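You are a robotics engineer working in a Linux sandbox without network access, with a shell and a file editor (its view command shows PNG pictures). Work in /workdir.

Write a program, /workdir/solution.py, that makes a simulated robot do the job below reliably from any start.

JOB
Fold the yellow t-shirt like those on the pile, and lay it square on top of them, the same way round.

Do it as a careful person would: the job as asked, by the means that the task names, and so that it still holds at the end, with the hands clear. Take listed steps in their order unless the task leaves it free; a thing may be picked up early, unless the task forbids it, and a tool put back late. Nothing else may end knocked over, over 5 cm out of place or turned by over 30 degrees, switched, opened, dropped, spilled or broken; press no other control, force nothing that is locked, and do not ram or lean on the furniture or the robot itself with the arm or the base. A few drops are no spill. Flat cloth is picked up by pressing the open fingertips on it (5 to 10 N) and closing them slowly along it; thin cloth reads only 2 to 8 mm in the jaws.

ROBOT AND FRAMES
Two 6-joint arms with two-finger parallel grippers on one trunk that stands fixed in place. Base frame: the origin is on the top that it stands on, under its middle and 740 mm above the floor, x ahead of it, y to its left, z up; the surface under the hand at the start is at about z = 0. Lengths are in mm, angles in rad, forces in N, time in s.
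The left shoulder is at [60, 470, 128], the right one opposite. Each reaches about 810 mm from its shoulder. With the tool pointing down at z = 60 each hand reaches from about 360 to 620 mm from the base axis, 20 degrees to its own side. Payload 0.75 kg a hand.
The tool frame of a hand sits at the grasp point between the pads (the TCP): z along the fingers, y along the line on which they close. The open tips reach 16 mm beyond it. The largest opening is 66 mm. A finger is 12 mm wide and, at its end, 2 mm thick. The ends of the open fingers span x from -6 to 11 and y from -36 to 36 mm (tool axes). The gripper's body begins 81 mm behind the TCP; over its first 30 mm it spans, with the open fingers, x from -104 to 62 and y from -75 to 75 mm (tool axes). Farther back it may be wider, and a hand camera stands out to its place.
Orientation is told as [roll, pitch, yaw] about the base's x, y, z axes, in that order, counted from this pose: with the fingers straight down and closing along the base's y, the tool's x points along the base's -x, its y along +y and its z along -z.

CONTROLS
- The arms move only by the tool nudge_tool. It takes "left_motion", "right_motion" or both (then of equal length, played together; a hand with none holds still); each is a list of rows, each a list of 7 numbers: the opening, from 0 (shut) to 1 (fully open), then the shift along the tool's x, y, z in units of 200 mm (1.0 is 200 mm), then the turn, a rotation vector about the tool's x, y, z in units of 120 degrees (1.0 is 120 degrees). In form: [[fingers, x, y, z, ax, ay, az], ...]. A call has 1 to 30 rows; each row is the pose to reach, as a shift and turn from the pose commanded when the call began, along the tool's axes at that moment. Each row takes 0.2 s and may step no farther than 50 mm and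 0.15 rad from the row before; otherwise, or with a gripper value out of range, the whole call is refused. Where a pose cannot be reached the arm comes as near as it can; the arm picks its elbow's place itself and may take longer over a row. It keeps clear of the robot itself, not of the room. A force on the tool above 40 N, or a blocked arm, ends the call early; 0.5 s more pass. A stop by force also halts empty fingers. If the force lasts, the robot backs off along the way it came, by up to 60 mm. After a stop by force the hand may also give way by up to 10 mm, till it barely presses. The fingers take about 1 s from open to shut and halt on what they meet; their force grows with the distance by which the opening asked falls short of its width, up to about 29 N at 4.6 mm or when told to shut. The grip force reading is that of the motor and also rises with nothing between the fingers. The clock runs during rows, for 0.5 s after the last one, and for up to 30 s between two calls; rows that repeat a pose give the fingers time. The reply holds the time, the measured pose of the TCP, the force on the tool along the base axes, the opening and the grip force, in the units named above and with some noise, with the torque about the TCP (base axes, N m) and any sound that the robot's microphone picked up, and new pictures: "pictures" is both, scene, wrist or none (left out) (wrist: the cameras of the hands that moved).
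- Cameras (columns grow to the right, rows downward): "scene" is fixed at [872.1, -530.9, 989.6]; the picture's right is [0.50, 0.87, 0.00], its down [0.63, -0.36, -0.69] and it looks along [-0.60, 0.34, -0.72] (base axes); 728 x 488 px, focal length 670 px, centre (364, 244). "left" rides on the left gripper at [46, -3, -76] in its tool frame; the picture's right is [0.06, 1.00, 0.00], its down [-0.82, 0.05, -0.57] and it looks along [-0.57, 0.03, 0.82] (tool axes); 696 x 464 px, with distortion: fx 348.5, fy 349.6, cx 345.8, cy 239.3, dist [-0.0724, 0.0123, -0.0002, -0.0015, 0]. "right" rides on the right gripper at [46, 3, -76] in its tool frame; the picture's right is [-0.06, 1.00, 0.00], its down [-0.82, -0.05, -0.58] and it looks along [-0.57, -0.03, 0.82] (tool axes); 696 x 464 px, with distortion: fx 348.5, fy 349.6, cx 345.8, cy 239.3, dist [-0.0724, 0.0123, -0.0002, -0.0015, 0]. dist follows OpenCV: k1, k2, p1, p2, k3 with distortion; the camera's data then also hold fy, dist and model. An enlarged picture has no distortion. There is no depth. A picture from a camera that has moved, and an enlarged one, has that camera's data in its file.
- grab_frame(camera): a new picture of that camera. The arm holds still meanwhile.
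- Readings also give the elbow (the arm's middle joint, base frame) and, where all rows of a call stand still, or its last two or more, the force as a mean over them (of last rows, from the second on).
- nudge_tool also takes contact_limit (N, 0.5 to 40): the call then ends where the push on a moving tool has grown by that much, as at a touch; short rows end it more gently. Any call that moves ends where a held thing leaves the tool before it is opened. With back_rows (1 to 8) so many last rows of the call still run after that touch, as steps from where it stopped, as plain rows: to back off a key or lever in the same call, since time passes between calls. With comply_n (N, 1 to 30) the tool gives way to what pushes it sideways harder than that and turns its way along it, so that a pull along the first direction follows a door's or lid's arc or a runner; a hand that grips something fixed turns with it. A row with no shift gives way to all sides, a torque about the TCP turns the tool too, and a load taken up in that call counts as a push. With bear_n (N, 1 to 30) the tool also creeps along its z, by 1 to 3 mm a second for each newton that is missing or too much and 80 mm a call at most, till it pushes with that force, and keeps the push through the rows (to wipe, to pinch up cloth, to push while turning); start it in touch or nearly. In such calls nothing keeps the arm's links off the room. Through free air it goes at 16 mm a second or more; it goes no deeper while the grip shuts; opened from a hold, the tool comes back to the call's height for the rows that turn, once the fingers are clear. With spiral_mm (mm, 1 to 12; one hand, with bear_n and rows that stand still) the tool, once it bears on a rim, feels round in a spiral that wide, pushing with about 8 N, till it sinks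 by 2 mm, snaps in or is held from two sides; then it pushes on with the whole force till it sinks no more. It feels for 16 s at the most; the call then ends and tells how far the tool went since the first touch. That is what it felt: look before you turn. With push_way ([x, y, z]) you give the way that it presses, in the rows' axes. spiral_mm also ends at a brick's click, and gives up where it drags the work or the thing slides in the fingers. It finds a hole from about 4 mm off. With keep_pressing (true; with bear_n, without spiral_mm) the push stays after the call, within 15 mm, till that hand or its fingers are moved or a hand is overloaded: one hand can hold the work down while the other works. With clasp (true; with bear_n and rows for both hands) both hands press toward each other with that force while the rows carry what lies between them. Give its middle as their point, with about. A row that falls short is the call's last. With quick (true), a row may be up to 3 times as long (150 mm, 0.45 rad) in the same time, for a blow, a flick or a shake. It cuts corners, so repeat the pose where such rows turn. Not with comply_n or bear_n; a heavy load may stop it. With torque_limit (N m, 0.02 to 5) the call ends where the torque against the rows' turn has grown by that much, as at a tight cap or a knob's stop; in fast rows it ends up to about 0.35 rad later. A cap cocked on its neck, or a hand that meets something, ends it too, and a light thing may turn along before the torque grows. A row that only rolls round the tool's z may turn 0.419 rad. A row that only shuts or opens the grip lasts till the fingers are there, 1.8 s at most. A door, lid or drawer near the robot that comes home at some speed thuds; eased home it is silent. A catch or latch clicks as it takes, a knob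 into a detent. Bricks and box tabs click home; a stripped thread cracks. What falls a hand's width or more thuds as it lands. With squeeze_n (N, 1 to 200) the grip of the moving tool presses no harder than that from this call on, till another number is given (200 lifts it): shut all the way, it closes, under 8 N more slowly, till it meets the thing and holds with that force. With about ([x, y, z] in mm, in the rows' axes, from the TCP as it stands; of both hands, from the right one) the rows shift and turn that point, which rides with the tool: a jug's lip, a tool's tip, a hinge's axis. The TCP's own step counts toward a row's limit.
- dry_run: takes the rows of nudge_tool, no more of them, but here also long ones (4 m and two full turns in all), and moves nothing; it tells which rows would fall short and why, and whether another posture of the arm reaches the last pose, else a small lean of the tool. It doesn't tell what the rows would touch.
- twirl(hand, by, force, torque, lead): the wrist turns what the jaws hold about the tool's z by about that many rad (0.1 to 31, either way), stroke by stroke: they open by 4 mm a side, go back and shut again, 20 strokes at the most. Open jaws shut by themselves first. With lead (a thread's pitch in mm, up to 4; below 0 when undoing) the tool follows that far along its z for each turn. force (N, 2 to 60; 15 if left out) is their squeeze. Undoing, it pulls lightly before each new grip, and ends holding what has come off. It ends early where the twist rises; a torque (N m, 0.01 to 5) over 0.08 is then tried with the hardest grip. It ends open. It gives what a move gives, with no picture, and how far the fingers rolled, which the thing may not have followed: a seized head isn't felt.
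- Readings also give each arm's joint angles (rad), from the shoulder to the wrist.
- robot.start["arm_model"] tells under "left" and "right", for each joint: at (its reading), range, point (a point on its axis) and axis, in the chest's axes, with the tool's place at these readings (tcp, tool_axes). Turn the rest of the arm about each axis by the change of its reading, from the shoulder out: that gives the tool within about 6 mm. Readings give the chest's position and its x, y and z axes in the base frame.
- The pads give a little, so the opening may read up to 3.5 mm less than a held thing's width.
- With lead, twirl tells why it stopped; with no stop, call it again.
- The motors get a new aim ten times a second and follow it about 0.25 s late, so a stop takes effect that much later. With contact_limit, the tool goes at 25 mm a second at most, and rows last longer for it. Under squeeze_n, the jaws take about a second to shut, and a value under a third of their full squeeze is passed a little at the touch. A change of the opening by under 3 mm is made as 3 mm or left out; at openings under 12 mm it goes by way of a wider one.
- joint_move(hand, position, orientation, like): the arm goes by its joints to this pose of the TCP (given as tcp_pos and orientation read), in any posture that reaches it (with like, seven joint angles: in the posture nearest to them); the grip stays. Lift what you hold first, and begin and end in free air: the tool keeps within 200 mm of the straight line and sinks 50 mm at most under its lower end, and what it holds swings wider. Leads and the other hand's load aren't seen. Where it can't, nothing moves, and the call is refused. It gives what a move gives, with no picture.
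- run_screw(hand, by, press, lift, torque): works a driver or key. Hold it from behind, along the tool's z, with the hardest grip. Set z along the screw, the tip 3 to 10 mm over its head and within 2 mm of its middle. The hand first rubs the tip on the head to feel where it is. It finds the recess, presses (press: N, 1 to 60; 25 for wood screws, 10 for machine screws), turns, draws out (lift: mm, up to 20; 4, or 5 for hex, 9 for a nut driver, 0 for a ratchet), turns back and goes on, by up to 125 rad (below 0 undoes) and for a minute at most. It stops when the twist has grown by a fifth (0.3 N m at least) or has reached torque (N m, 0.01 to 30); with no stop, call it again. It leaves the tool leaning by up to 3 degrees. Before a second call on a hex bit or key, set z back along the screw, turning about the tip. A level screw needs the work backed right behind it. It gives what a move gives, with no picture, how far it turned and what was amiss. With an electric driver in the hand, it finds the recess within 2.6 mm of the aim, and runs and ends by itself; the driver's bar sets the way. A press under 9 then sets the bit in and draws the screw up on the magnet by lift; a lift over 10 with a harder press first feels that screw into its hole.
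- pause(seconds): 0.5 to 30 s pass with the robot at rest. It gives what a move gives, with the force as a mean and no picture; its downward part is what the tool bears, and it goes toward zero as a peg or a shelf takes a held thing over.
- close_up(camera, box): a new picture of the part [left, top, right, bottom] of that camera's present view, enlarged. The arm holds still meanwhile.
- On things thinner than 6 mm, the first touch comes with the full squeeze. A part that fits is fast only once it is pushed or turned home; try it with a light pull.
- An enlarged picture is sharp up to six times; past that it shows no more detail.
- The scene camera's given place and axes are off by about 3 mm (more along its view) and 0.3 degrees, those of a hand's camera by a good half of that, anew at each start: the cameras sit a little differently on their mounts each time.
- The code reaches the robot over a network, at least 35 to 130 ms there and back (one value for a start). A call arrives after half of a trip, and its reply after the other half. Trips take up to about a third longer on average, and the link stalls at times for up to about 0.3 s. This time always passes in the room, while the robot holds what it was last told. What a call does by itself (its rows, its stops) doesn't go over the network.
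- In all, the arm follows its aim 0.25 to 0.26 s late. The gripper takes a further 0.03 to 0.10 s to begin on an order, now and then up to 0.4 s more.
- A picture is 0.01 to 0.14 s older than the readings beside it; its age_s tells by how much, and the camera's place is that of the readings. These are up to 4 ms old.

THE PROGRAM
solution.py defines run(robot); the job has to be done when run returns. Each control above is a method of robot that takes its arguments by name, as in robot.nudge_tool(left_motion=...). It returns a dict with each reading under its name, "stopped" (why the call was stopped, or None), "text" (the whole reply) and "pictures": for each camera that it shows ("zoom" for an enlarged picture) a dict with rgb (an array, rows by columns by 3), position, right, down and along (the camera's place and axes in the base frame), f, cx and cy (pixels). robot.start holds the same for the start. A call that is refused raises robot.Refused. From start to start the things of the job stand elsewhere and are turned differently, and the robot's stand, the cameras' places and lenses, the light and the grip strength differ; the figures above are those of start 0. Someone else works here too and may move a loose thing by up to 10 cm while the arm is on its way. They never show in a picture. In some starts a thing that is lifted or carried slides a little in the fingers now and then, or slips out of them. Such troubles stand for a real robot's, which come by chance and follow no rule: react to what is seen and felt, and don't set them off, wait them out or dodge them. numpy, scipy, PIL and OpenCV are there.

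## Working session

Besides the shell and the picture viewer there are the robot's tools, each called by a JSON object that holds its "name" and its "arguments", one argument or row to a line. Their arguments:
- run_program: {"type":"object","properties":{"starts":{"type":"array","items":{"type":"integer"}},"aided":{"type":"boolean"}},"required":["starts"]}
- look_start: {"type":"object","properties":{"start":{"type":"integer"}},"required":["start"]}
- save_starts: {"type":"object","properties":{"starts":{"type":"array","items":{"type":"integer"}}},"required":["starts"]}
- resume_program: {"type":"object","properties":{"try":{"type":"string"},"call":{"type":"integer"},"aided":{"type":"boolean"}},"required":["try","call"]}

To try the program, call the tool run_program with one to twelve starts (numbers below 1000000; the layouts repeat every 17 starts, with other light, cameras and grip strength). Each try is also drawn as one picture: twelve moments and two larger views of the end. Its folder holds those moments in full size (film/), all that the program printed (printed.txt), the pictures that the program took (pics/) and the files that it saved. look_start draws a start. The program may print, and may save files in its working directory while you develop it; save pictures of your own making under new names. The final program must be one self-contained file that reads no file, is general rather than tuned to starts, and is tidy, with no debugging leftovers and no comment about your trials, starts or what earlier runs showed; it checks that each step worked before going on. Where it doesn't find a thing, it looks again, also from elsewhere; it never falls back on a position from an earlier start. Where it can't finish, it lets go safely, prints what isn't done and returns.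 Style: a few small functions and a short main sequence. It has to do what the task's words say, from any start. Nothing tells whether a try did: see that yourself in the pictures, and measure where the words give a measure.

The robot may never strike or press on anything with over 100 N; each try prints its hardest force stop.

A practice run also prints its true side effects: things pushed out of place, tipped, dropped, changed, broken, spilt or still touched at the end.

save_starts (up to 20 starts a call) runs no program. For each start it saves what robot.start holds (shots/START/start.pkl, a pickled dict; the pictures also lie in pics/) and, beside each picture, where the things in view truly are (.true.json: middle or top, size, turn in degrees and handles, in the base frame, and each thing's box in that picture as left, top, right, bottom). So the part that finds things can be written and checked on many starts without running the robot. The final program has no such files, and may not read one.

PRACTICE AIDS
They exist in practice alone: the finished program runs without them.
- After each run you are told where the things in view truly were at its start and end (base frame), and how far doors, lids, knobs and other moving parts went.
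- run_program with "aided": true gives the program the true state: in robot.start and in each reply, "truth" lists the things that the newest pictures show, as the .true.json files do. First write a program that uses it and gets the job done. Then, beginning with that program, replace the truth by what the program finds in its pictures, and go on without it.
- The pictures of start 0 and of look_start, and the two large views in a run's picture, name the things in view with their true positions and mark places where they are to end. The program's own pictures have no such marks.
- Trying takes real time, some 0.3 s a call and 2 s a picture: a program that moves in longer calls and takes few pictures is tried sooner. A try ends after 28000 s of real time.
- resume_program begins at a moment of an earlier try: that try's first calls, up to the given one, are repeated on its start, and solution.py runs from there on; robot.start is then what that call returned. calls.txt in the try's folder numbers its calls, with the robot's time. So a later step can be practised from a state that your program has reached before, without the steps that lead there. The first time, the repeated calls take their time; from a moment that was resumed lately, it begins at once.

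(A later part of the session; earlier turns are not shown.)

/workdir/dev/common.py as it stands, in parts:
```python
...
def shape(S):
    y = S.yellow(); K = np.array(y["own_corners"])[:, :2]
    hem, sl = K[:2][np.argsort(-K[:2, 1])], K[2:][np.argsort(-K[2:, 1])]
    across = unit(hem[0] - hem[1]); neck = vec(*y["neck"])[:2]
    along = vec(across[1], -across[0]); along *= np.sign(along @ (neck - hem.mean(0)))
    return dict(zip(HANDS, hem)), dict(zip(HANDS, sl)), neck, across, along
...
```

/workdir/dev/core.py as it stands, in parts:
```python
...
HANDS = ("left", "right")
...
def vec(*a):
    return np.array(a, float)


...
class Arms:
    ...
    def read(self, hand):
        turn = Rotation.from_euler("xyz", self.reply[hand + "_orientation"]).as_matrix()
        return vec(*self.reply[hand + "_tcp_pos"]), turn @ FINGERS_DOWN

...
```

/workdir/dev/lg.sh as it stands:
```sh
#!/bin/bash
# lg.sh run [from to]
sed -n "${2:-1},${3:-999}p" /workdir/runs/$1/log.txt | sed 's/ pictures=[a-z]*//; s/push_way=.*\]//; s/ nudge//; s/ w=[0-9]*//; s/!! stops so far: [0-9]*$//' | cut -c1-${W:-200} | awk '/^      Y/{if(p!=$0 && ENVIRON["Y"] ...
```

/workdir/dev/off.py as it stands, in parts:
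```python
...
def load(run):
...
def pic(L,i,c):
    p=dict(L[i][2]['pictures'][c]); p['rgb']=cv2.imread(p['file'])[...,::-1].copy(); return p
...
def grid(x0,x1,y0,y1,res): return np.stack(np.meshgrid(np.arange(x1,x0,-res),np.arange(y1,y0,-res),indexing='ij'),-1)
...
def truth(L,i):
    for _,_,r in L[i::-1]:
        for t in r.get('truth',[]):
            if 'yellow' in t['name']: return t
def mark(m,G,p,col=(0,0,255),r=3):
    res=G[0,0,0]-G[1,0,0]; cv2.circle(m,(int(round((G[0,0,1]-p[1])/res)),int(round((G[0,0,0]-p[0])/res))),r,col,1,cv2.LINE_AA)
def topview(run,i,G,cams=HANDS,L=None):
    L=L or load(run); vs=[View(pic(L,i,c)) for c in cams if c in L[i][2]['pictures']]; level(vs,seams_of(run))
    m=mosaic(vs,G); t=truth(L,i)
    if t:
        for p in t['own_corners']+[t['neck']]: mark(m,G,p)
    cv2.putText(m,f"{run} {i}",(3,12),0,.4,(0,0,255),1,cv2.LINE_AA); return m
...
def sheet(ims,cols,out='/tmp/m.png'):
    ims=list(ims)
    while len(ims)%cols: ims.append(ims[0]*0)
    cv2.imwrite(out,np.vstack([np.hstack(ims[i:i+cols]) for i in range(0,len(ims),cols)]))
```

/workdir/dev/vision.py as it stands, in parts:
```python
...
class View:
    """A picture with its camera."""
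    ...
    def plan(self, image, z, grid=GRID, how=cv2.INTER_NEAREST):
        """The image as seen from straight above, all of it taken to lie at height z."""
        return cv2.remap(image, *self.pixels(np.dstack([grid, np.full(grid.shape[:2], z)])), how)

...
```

View /tmp/m.png

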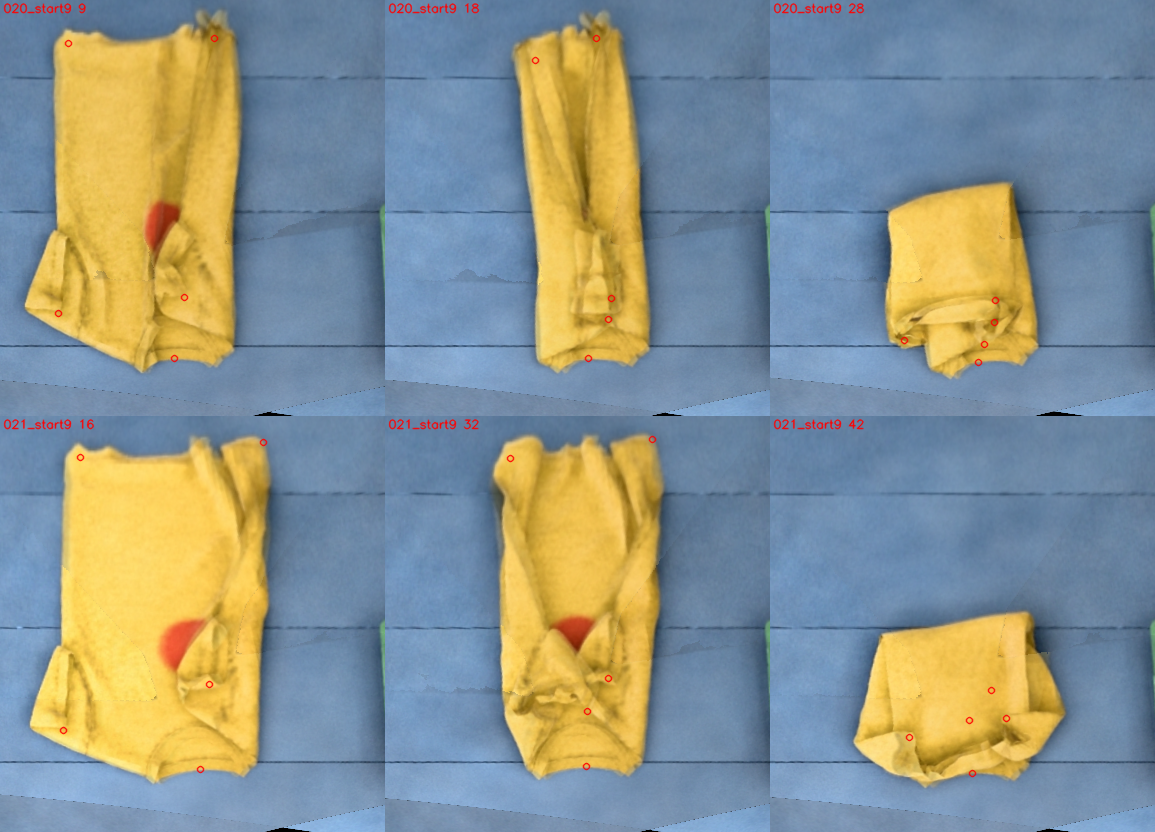

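```bash
cd /workdir/dev; ./lg.sh 020_start9 | grep -B1 "Y \[" | grep -v "^--" | cut -c1-120; echo; ./lg.sh 012_start9 | grep -B1 "Y \[" | grep -v "^--" | cut -c1-120 | head -34; rm -f /tmp/m.png; python3 - <<'EOF'
exec(open('/workdir/dev/off.py').read())
L=load('020_start9')
ii=[i for i in range(1,len(L)) if 'scene' in L[i][2]['pictures']]
sheet([cv2.resize(pic(L,i,'scene')['rgb'][120:440,130:610,::-1],(480,320)) for i in ii[:6]],3)
EOF
```

```text
0 start t=174.2
      Y [[639, -156, 5], [633, 152, 8], [279, 173, 22], [306, -231, 8], [219, 0, 2]] open 0.92 top 28
2 t=179.0 | l1 [341, -203, 22] F[1, -2, 2] g31.5/0 | r1 [628, -141, 20] F[8, 5, 8] g28.2/0
      Y [[644, -146, 6], [633, 152, 8], [279, 173, 22], [305, -231, 8], [219, 0, 2]] open 0.92 top 28
4 t=181.8 | l2 [340, -203, 16] F[-4, 9, 4] g27.9/0 bear_n=6  keep_pressing=True
      Y [[644, -146, 6], [633, 152, 8], [279, 173, 22], [306, -231, 8], [219, 0, 2]] open 0.92 top 28
5 t=183.1 | l1 [340, -204, 15] F[1, -3, 4] g2.7/33 | r1 [624, -133, 20] F[1, 2, 6] g2.7/33
      Y [[631, -131, 14], [636, 146, 8], [282, 170, 22], [314, -231, 6], [223, -4, 2]] open 0.94 top 27
6 t=186.0 | l11 [339, -6, 25] F[4, -8, 4] g2.7/33 | r11 [631, -71, 30] F[4, 4, 3] g2.7/33
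      Y [[639, -68, 25], [636, 152, 8], [282, 170, 22], [317, -22, 12], [226, -6, 2]] open 0.71 top 29
7 t=187.5 | l1 [339, -5, 24] F[3, -5, 0] g19.8/0 | r1 [631, -71, 30] F[2, 0, 2] g19.8/0
      Y [[641, -70, 21], [636, 152, 8], [282, 170, 22], [311, -22, 12], [226, -6, 2]] open 0.7 top 29
8 t=188.9 | l3 [337, 25, 23] F[6, -10, 1] g19.8/0 | r3 [630, -39, 29] F[-10, -8, 2] g19.8/0
      Y [[642, -36, 24], [634, 160, 8], [283, 175, 22], [309, 9, 12], [224, 23, 2]] open 0.65 top 31
9 t=192.6 | l15 [198, 205, 404] F[0, 0, -3] g66.0/0 | r15 [202, -205, 406] F[2, 2, 0] g66.0/0
      Y [[641, -28, 37], [634, 161, 8], [283, 175, 22], [304, 11, 17], [224, 24, 2]] open 0.66 top 42
11 t=197.7 | l1 [628, 152, 22] F[-12, 6, 0] g28.2/0 | r1 [326, 193, 26] F[1, 2, 2] g28.2/0
      Y [[641, -28, 37], [633, 162, 2], [284, 184, 21], [304, 11, 17], [224, 24, 2]] open 0.66 top 42
12 t=198.8 | l2 [629, 152, 20] F[-4, 2, 2] g28.5/0 bear_n=6  keep_pressing=True
      Y [[641, -28, 37], [633, 162, 1], [284, 184, 21], [304, 11, 17], [224, 24, 2]] open 0.66 top 42
13 t=199.8 | r2 [326, 194, 24] F[1, 1, 4] g28.2/0 bear_n=6  keep_pressing=True
      Y [[641, -28, 37], [635, 160, 1], [284, 184, 21], [304, 11, 17], [224, 24, 2]] open 0.66 top 42
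14 t=201.1 | l1 [632, 150, 19] F[3, -1, 6] g2.7/34 | r1 [326, 195, 23] F[-1, -2, 5] g3.6/33
      Y [[642, -29, 37], [631, 151, 1], [293, 183, 23], [303, 14, 16], [224, 25, 2]] open 0.68 top 41
15 t=203.8 | l10 [625, 63, 32] F[1, -1, 3] g2.7/32 | r10 [322, 27, 29] F[7, 11, 5] g3.6/33
      Y [[642, -28, 37], [622, 60, 14], [294, 22, 47], [302, -11, 10], [225, 24, 2]] open 0.4 top 47
16 t=206.2 | l1 [625, 62, 30] F[3, -1, 3] g19.5/0 | r1 [322, 29, 29] F[4, 6, 3] g19.2/0
      Y [[642, -25, 36], [618, 66, 13], [286, 20, 45], [302, -10, 10], [225, 24, 2]] open 0.4 top 47
17 t=207.5 | l3 [625, 40, 29] F[-12, 9, 0] g19.5/0 | r3 [321, -3, 28] F[4, 10, 4] g19.2/0
      Y [[640, -24, 36], [615, 51, 15], [285, -14, 44], [302, -42, 9], [225, -9, 2]] open 0.39 top 46
18 t=211.3 | l15 [197, 203, 402] F[1, -1, 1] g66.0/0 | r15 [199, -205, 404] F[0, 1, -3] g66.0/0
      Y [[640, -24, 36], [612, 55, 17], [275, -40, 33], [302, -44, 12], [224, -14, 2]] open 0.39 top 43
20 t=215.8 | l1 [628, 70, 24] F[2, -2, 4] g37.2/0 | r1 [629, -66, 25] F[0, 1, 2] g38.1/0
      Y [[640, -23, 35], [612, 55, 13], [275, -40, 33], [302, -44, 12], [224, -14, 2]] open 0.39 top 43
21 t=217.0 | l2 [628, 69, 21] F[-2, 0, 5] g37.5/0 bear_n=6  keep_pressing=True
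      Y [[639, -21, 34], [612, 54, 10], [275, -40, 33], [302, -44, 12], [224, -14, 2]] open 0.39 top 43
22 t=218.1 | r2 [630, -65, 23] F[-2, -1, 5] g38.1/0 bear_n=6  keep_pressing=True
      Y [[640, -18, 33], [613, 54, 10], [275, -40, 33], [303, -44, 12], [224, -14, 2]] open 0.39 top 43
23 t=219.5 | l1 [627, 64, 21] F[2, -3, 6] g3.3/33 | r1 [626, -60, 22] F[-5, -3, 5] g2.1/33
      Y [[644, -19, 28], [617, 58, 9], [280, -38, 34], [306, -42, 13], [225, -15, 2]] open 0.41 top 43
24 t=223.4 | l16 [282, 78, 40] F[2, -2, 4] g3.3/34 | r16 [282, -70, 42] F[2, 0, 3] g2.1/33
      Y [[270, -32, 51], [269, 74, 28], [272, -43, 19], [300, -42, 8], [219, -21, 2]] open 0.25 top 51
25 t=229.1 | l1 [281, 78, 38] F[0, 1, 2] g20.4/0 | r1 [282, -71, 40] F[-1, 0, 2] g20.1/0
      Y [[253, -31, 44], [266, 76, 21], [271, -40, 18], [300, -42, 9], [219, -21, 2]] open 0.25 top 47
26 t=230.7 | l3 [252, 76, 32] F[4, -6, -3] g20.4/0 | r3 [252, -68, 33] F[3, 7, -1] g20.1/0
      Y [[242, -28, 19], [248, 76, 4], [271, -41, 19], [300, -42, 10], [219, -21, 2]] open 0.26 top 45
27 t=231.7 | l2 [248, 114, 109] F[2, -5, 0] g20.4/0 | r2 [250, -106, 107] F[3, 5, -2] g20.1/0
      Y [[243, -28, 18], [248, 76, 4], [272, -41, 20], [300, -42, 10], [219, -21, 2]] open 0.26 top 45

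0 start t=146.4
      Y [[227, -123, 6], [225, 188, 15], [508, 265, 18], [533, -184, 8], [607, 54, 7]] open 0.87 top 34
3 t=153.7 | l1 [224, -110, 20] F[2, -7, 1] g29.4/0 | r1 [502, -163, 23] F[0, 0, 3] g30.3/0
      Y [[230, -122, 9], [225, 188, 15], [508, 265, 18], [533, -184, 8], [607, 54, 7]] open 0.88 top 34
4 t=155.2 | l2 [223, -110, 19] F[3, -4, 8] g29.7/1 | r2 [502, -163, 18] F[-3, -1, 6] g29.1/0 bear_n=6
      Y [[230, -122, 8], [225, 188, 15], [508, 265, 18], [533, -185, 8], [607, 54, 7]] open 0.88 top 34
5 t=160.9 | l1 [222, -109, 20] F[1, -1, 9] g2.4/33 | r1 [503, -164, 18] F[3, 2, 7] g3.3/14
      Y [[222, -114, 8], [227, 186, 15], [508, 265, 18], [528, -185, 9], [608, 52, 7]] open 0.88 top 33
6 t=163.9 | l11 [218, -24, 26] F[4, -9, 2] g2.4/34 | r11 [498, 28, 28] F[-8, -10, 1] g3.3/14
      Y [[220, -28, 14], [223, 185, 16], [508, 265, 18], [504, 13, 24], [607, 52, 8]] open 0.7 top 33
7 t=166.0 | l1 [218, -24, 25] F[3, -7, 1] g19.2/0 | r1 [498, 29, 36] F[-6, -6, 0] g19.2/0
      Y [[229, -27, 27], [224, 184, 16], [508, 265, 18], [510, 11, 28], [607, 52, 8]] open 0.7 top 33
8 t=167.2 | l3 [221, 6, 26] F[4, -8, 0] g19.5/0 | r3 [500, 57, 28] F[-8, -9, 1] g19.2/0
      Y [[233, 2, 29], [223, 184, 16], [508, 265, 18], [512, 38, 21], [607, 53, 8]] open 0.68 top 34
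9 t=172.1 | l20 [199, 197, 411] F[1, 1, -5] g66.0/0 | r20 [200, -198, 406] F[3, 6, 5] g66.0/0
      Y [[240, 13, 33], [223, 184, 16], [508, 265, 18], [524, 52, 29], [607, 53, 8]] open 0.68 top 34
11 t=177.1 | l1 [488, 245, 22] F[2, 0, 2] g29.7/0 | r1 [227, 192, 23] F[0, 1, 3] g30.3/0
      Y [[240, 13, 33], [220, 186, 6], [511, 264, 13], [524, 52, 29], [607, 53, 8]] open 0.69 top 34
12 t=178.1 | l2 [489, 245, 19] F[2, -1, 8] g29.7/0 | r2 [227, 195, 22] F[-4, -13, 5] g30.3/0 bear_n=6
      Y [[238, 13, 32], [220, 189, 5], [512, 263, 13], [524, 52, 29], [607, 53, 8]] open 0.69 top 35
13 t=183.8 | l1 [488, 240, 18] F[4, -3, 10] g3.3/11 | r1 [220, 197, 21] F[-4, -8, 6] g1.8/33
      Y [[234, 16, 27], [223, 196, 4], [506, 261, 14], [524, 52, 29], [607, 53, 8]] open 0.7 top 34
14 t=186.8 | l11 [488, 62, 32] F[-2, 1, 1] g3.3/11 | r11 [222, 107, 25] F[4, 9, 1] g1.8/33
      Y [[235, 16, 27], [225, 105, 7], [512, 78, 41], [525, 51, 28], [606, 53, 8]] open 0.52 top 43
15 t=188.7 | l1 [488, 62, 32] F[-3, 3, 1] g20.1/0 | r1 [221, 108, 25] F[1, 1, 1] g19.8/0
      Y [[234, 17, 27], [230, 109, 8], [515, 79, 43], [524, 52, 28], [606, 53, 8]] open 0.53 top 43
16 t=190.0 | l3 [487, 31, 31] F[-5, 5, 0] g20.1/0 | r3 [224, 78, 25] F[4, 8, -2] g19.8/0
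      Y [[239, 4, 34], [233, 80, 8], [510, 46, 48], [522, 29, 33], [606, 53, 8]] open 0.49 top 48
17 t=194.1 | l17 [198, 200, 404] F[2, -2, 3] g65.7/0 | r17 [202, -199, 409] F[1, 1, -2] g63.3/0
      Y [[239, 5, 34], [231, 80, 24], [512, 53, 50], [521, 38, 32], [607, 53, 8]] open 0.5 top 50
19 t=198.7 | l1 [221, 104, 24] F[0, 0, 4] g38.1/0 | r1 [222, -19, 26] F[2, 1, 3] g34.8/0
      Y [[238, 5, 33], [230, 85, 14], [512, 53, 50], [520, 38, 32], [607, 53, 8]] open 0.5 top 50
20 t=199.8 | l2 [221, 103, 24] F[-1, 2, 7] g38.1/0 | r2 [222, -18, 23] F[-2, -6, 9] g34.8/0 bear_n=6
      Y [[239, 5, 29], [229, 85, 13], [512, 52, 50], [520, 38, 32], [607, 53, 8]] open 0.5 top 50
```

View /tmp/m.png

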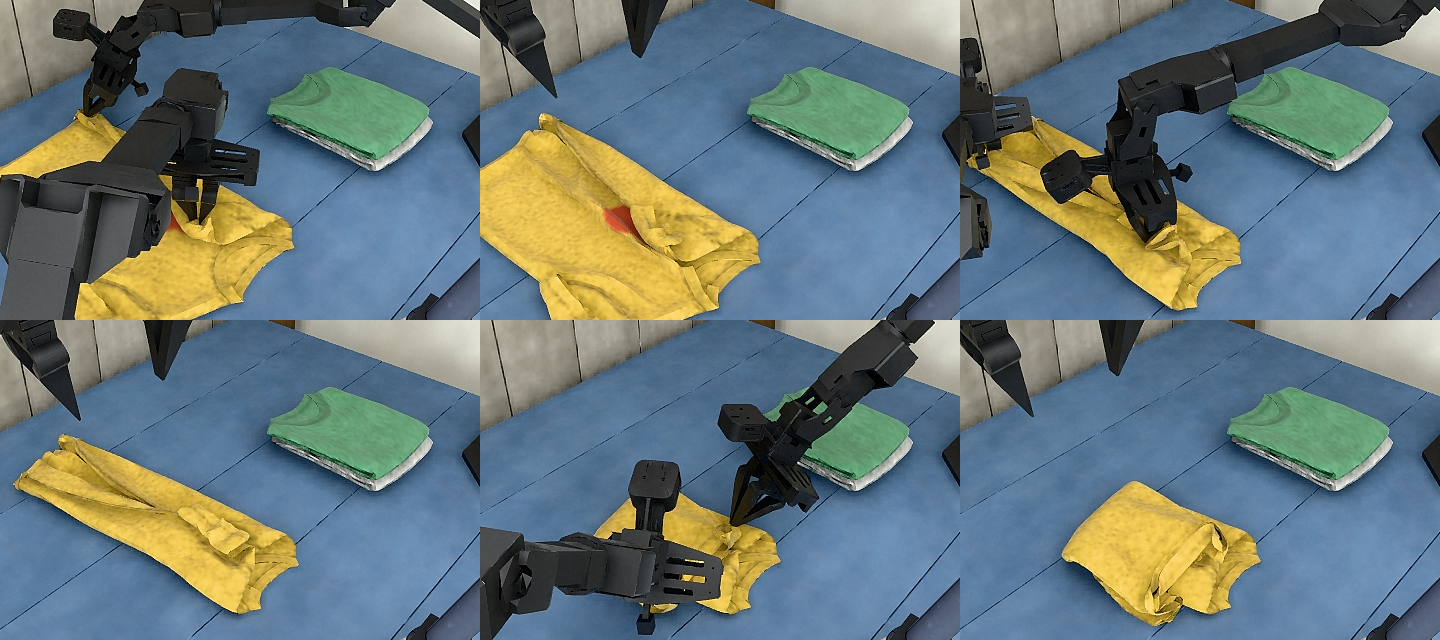

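```bash
cd /workdir/dev
cat e4.py; rm -f /tmp/m.png; python3 - <<'EOF'
exec(open('/workdir/dev/off.py').read())
G=grid(120,720,-330,450,3); ims=[]
for s in (1,3,6,9,15,16):
    run=f'006_start{s}'; L=load(run); ii=[i for i in range(1,len(L)) if 'left' in L[i][2]['pictures'] and 'right' in L[i][2]['pictures'] and L[i][2]['left_tcp_pos'][2]>300 and L[i][2]['left_finger_gap']>50]
    row=[topview(run,i,G,L=L) for i in ii][:5]
    ims+=row+[np.zeros((*G.shape[:2],3),np.uint8)]*(5-len(row))
sheet(ims,5)
EOF
```

```text
def look_aim(h): return Aim(vec(200, 200 * SIDE[h], 410), -0.25 * SIDE[h], grip=1.0)
def look(A, hands=HANDS):
    A.move({h: [A.aim[h].but(p=at(A.aim[h].p, max(A.aim[h].p[2], 130))), look_aim(h)] for h in hands}, rest=1, pictures="both")
def pinch_aim(h, p, close_dir, opening):
    yaw = heading(h, p) + wrap(angle(close_dir) - np.pi / 2 - heading(h, p), np.pi)
    for t in np.arange(0, 1.0, 0.05):
        a = Aim(at(p, TIP), yaw, t * way(yaw), opening)
        if all(reachable(h, at(p, z), tool_axes(a.yaw, a.lean)) for z in (10, 60)): return a
    return a
def pinch(A, aims):
    A.move({h: [a.but(p=at(a.p, 110), grip=1.0), a.but(p=at(a.p, 50), grip=1.0)] for h, a in aims.items()}, pictures="wrist")
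    for h in aims: A.told[h] = (A.read(h)[0], A.told[h][1])
    A.move({h: [a.but(p=at(a.p, 22))] for h, a in aims.items()})
    A.play({h: [(*A.told[h], A.aim[h])] * 3 for h in aims}, bear_n=7)
    A.grip(aims, 0.0, rest=1, bear_n=7, pictures="wrist")
    for h in aims:
        A.told[h] = (A.read(h)[0] - vec(0, 0, 4), A.told[h][1]); A.aim[h] = A.aim[h].but(p=A.told[h][0])
def shake(A, hands, d, n=2):
    rows = {h: [(A.told[h][0] + s * d, A.told[h][1], A.aim[h]) for s in (-1, 0) * n + (0,)] for h in hands}
    A.play(rows, quick=True)
def tail(A, h, p, c):
    d = unit((c - p)[:2]); pinch(A, {h: pinch_aim(h, p[:2] + 20 * d, way(angle(d) + np.pi / 2), 0.7)})
def hang_drag(A, S):
    h = "left"; a = A.aim[h]; top = vec(330, 20, 630)
    A.move({h: [a.but(p=at(a.p, 120)), Aim(top, heading(h, top))]}, pictures="scene")
    shake(A, [h], vec(0, 0, 110))
    A.move({h: [Aim(vec(330, -40, 540), heading(h, top)), Aim(vec(320, 250, 170), heading(h, top)), Aim(vec(310, 480, 35), -1.3)]}, pictures="scene")
def run(robot):
    S = Spy(robot); A = Arms(S)
    try:
        look(A); y = S.yellow(); c = vec(*y["centre"]); K = np.array(y["own_corners"])
        tail(A, "left", K[3], c); hang_drag(A, S); A.grip(["left"], 1.0); look(A)
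        y = S.yellow(); K = np.array(y["own_corners"]); i = np.argmin(K[:, 1]); S.say("tail", i)
        tail(A, "left", K[i], vec(*y["centre"])); hang_drag(A, S); look(A, ["right"])
        y = S.yellow(); K = np.array(y["own_corners"]); j = np.argmin(K[:, 1]); S.say("tail", j)
        tail(A, "right", K[j], vec(*y["centre"]))
        D = np.linalg.norm(A.read("left")[0] - A.read("right")[0]); S.say("D", D)
        def both(x, z, w=D): return {h: Aim(vec(x, 30 + SIDE[h] * w / 2, z), -1.57 * SIDE[h], way(-1.57 * SIDE[h]) * 0.4) for h in HANDS}
        def path(*st): return {h: [s[h] for s in st] for h in HANDS}
        A.move(path({h: A.aim[h].but(p=at(A.aim[h].p, 100)) for h in HANDS}, both(400, 450)), pictures="both")
        shake(A, HANDS, vec(0, 0, 100))
        A.move(path(both(560, 400), both(330, 120), both(210, 30)), pictures="scene")
        A.grip(HANDS, 1.0); look(A)
        y = S.yellow(); K = np.array(y["own_corners"]); c = vec(*y["centre"]); s = K[2:][np.argsort(-K[2:, 1])]
        aims = {}
        for h, p in zip(HANDS, s):
            d = unit((c - p)[:2]); aims[h] = pinch_aim(h, p[:2] + 20 * d, way(angle(d) + np.pi / 2), 0.7)
        pinch(A, aims)
        A.move(path({h: A.aim[h].but(p=at(A.aim[h].p, 100)) for h in HANDS}, both(400, 500, 400)), pictures="both")
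        for w in (430, 460, 490):
            A.move(path(both(400, 500, w)), rest=2, pictures="both")
            if A.reply["left_mean force"][1] < -9: break
        shake(A, HANDS, vec(0, 0, 100))
        A.move(path(both(600, 470, w), both(330, 120, w), both(190, 30, w)), pictures="scene")
        A.grip(HANDS, 1.0); look(A)
    finally: S.dump()
```

View /tmp/m.png

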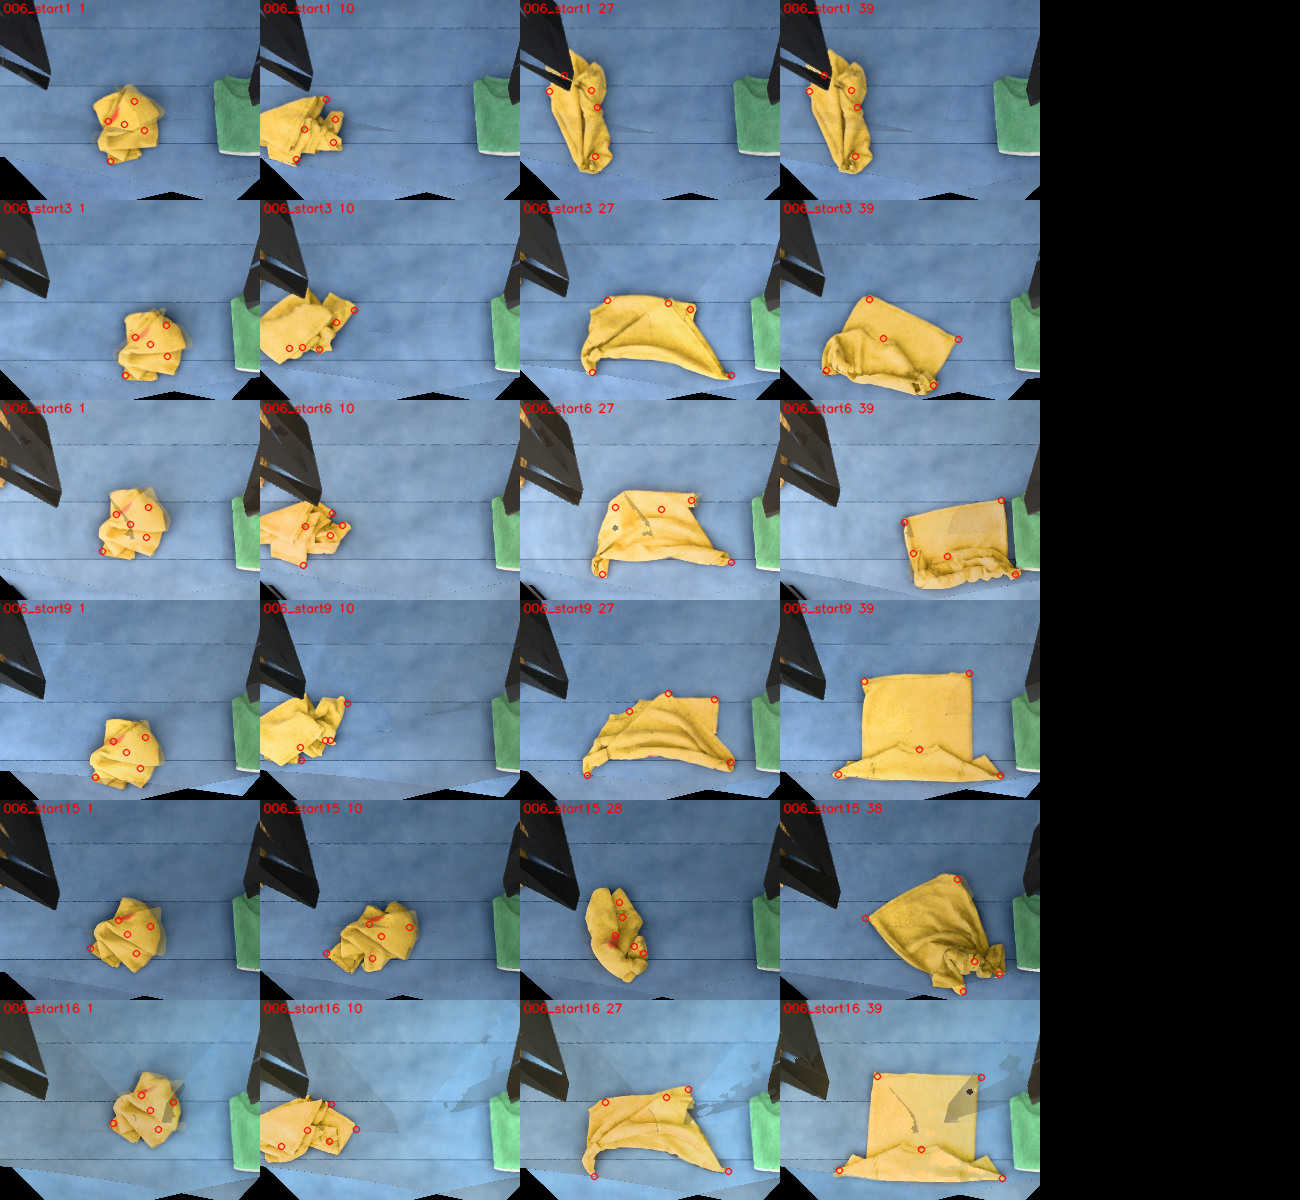

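```bash
cd /workdir/dev
rm -f /tmp/m.png; python3 - <<'EOF'
exec(open('/workdir/dev/off.py').read())
L=load('020_start9'); ims=[]
for i in (1,10,19):
    for c in HANDS:
        v=View(pic(L,i,c)); p=vec(*L[i][2][c+'_tcp_pos']); G=grid(p[0]-116,p[0]+116,p[1]-116,p[1]+116,1.0)
        m=v.plan(v.rgb,3,G,cv2.INTER_LINEAR)[:232,:232,::-1].copy(); mark(m,G,p)
        for q in truth(L,i)['own_corners']: mark(m,G,q,(255,0,255))
        ims.append(np.hstack([cv2.resize(v.rgb[...,::-1],(348,232)),m]))
sheet(ims,2)
EOF
```

```text
(no output)
```

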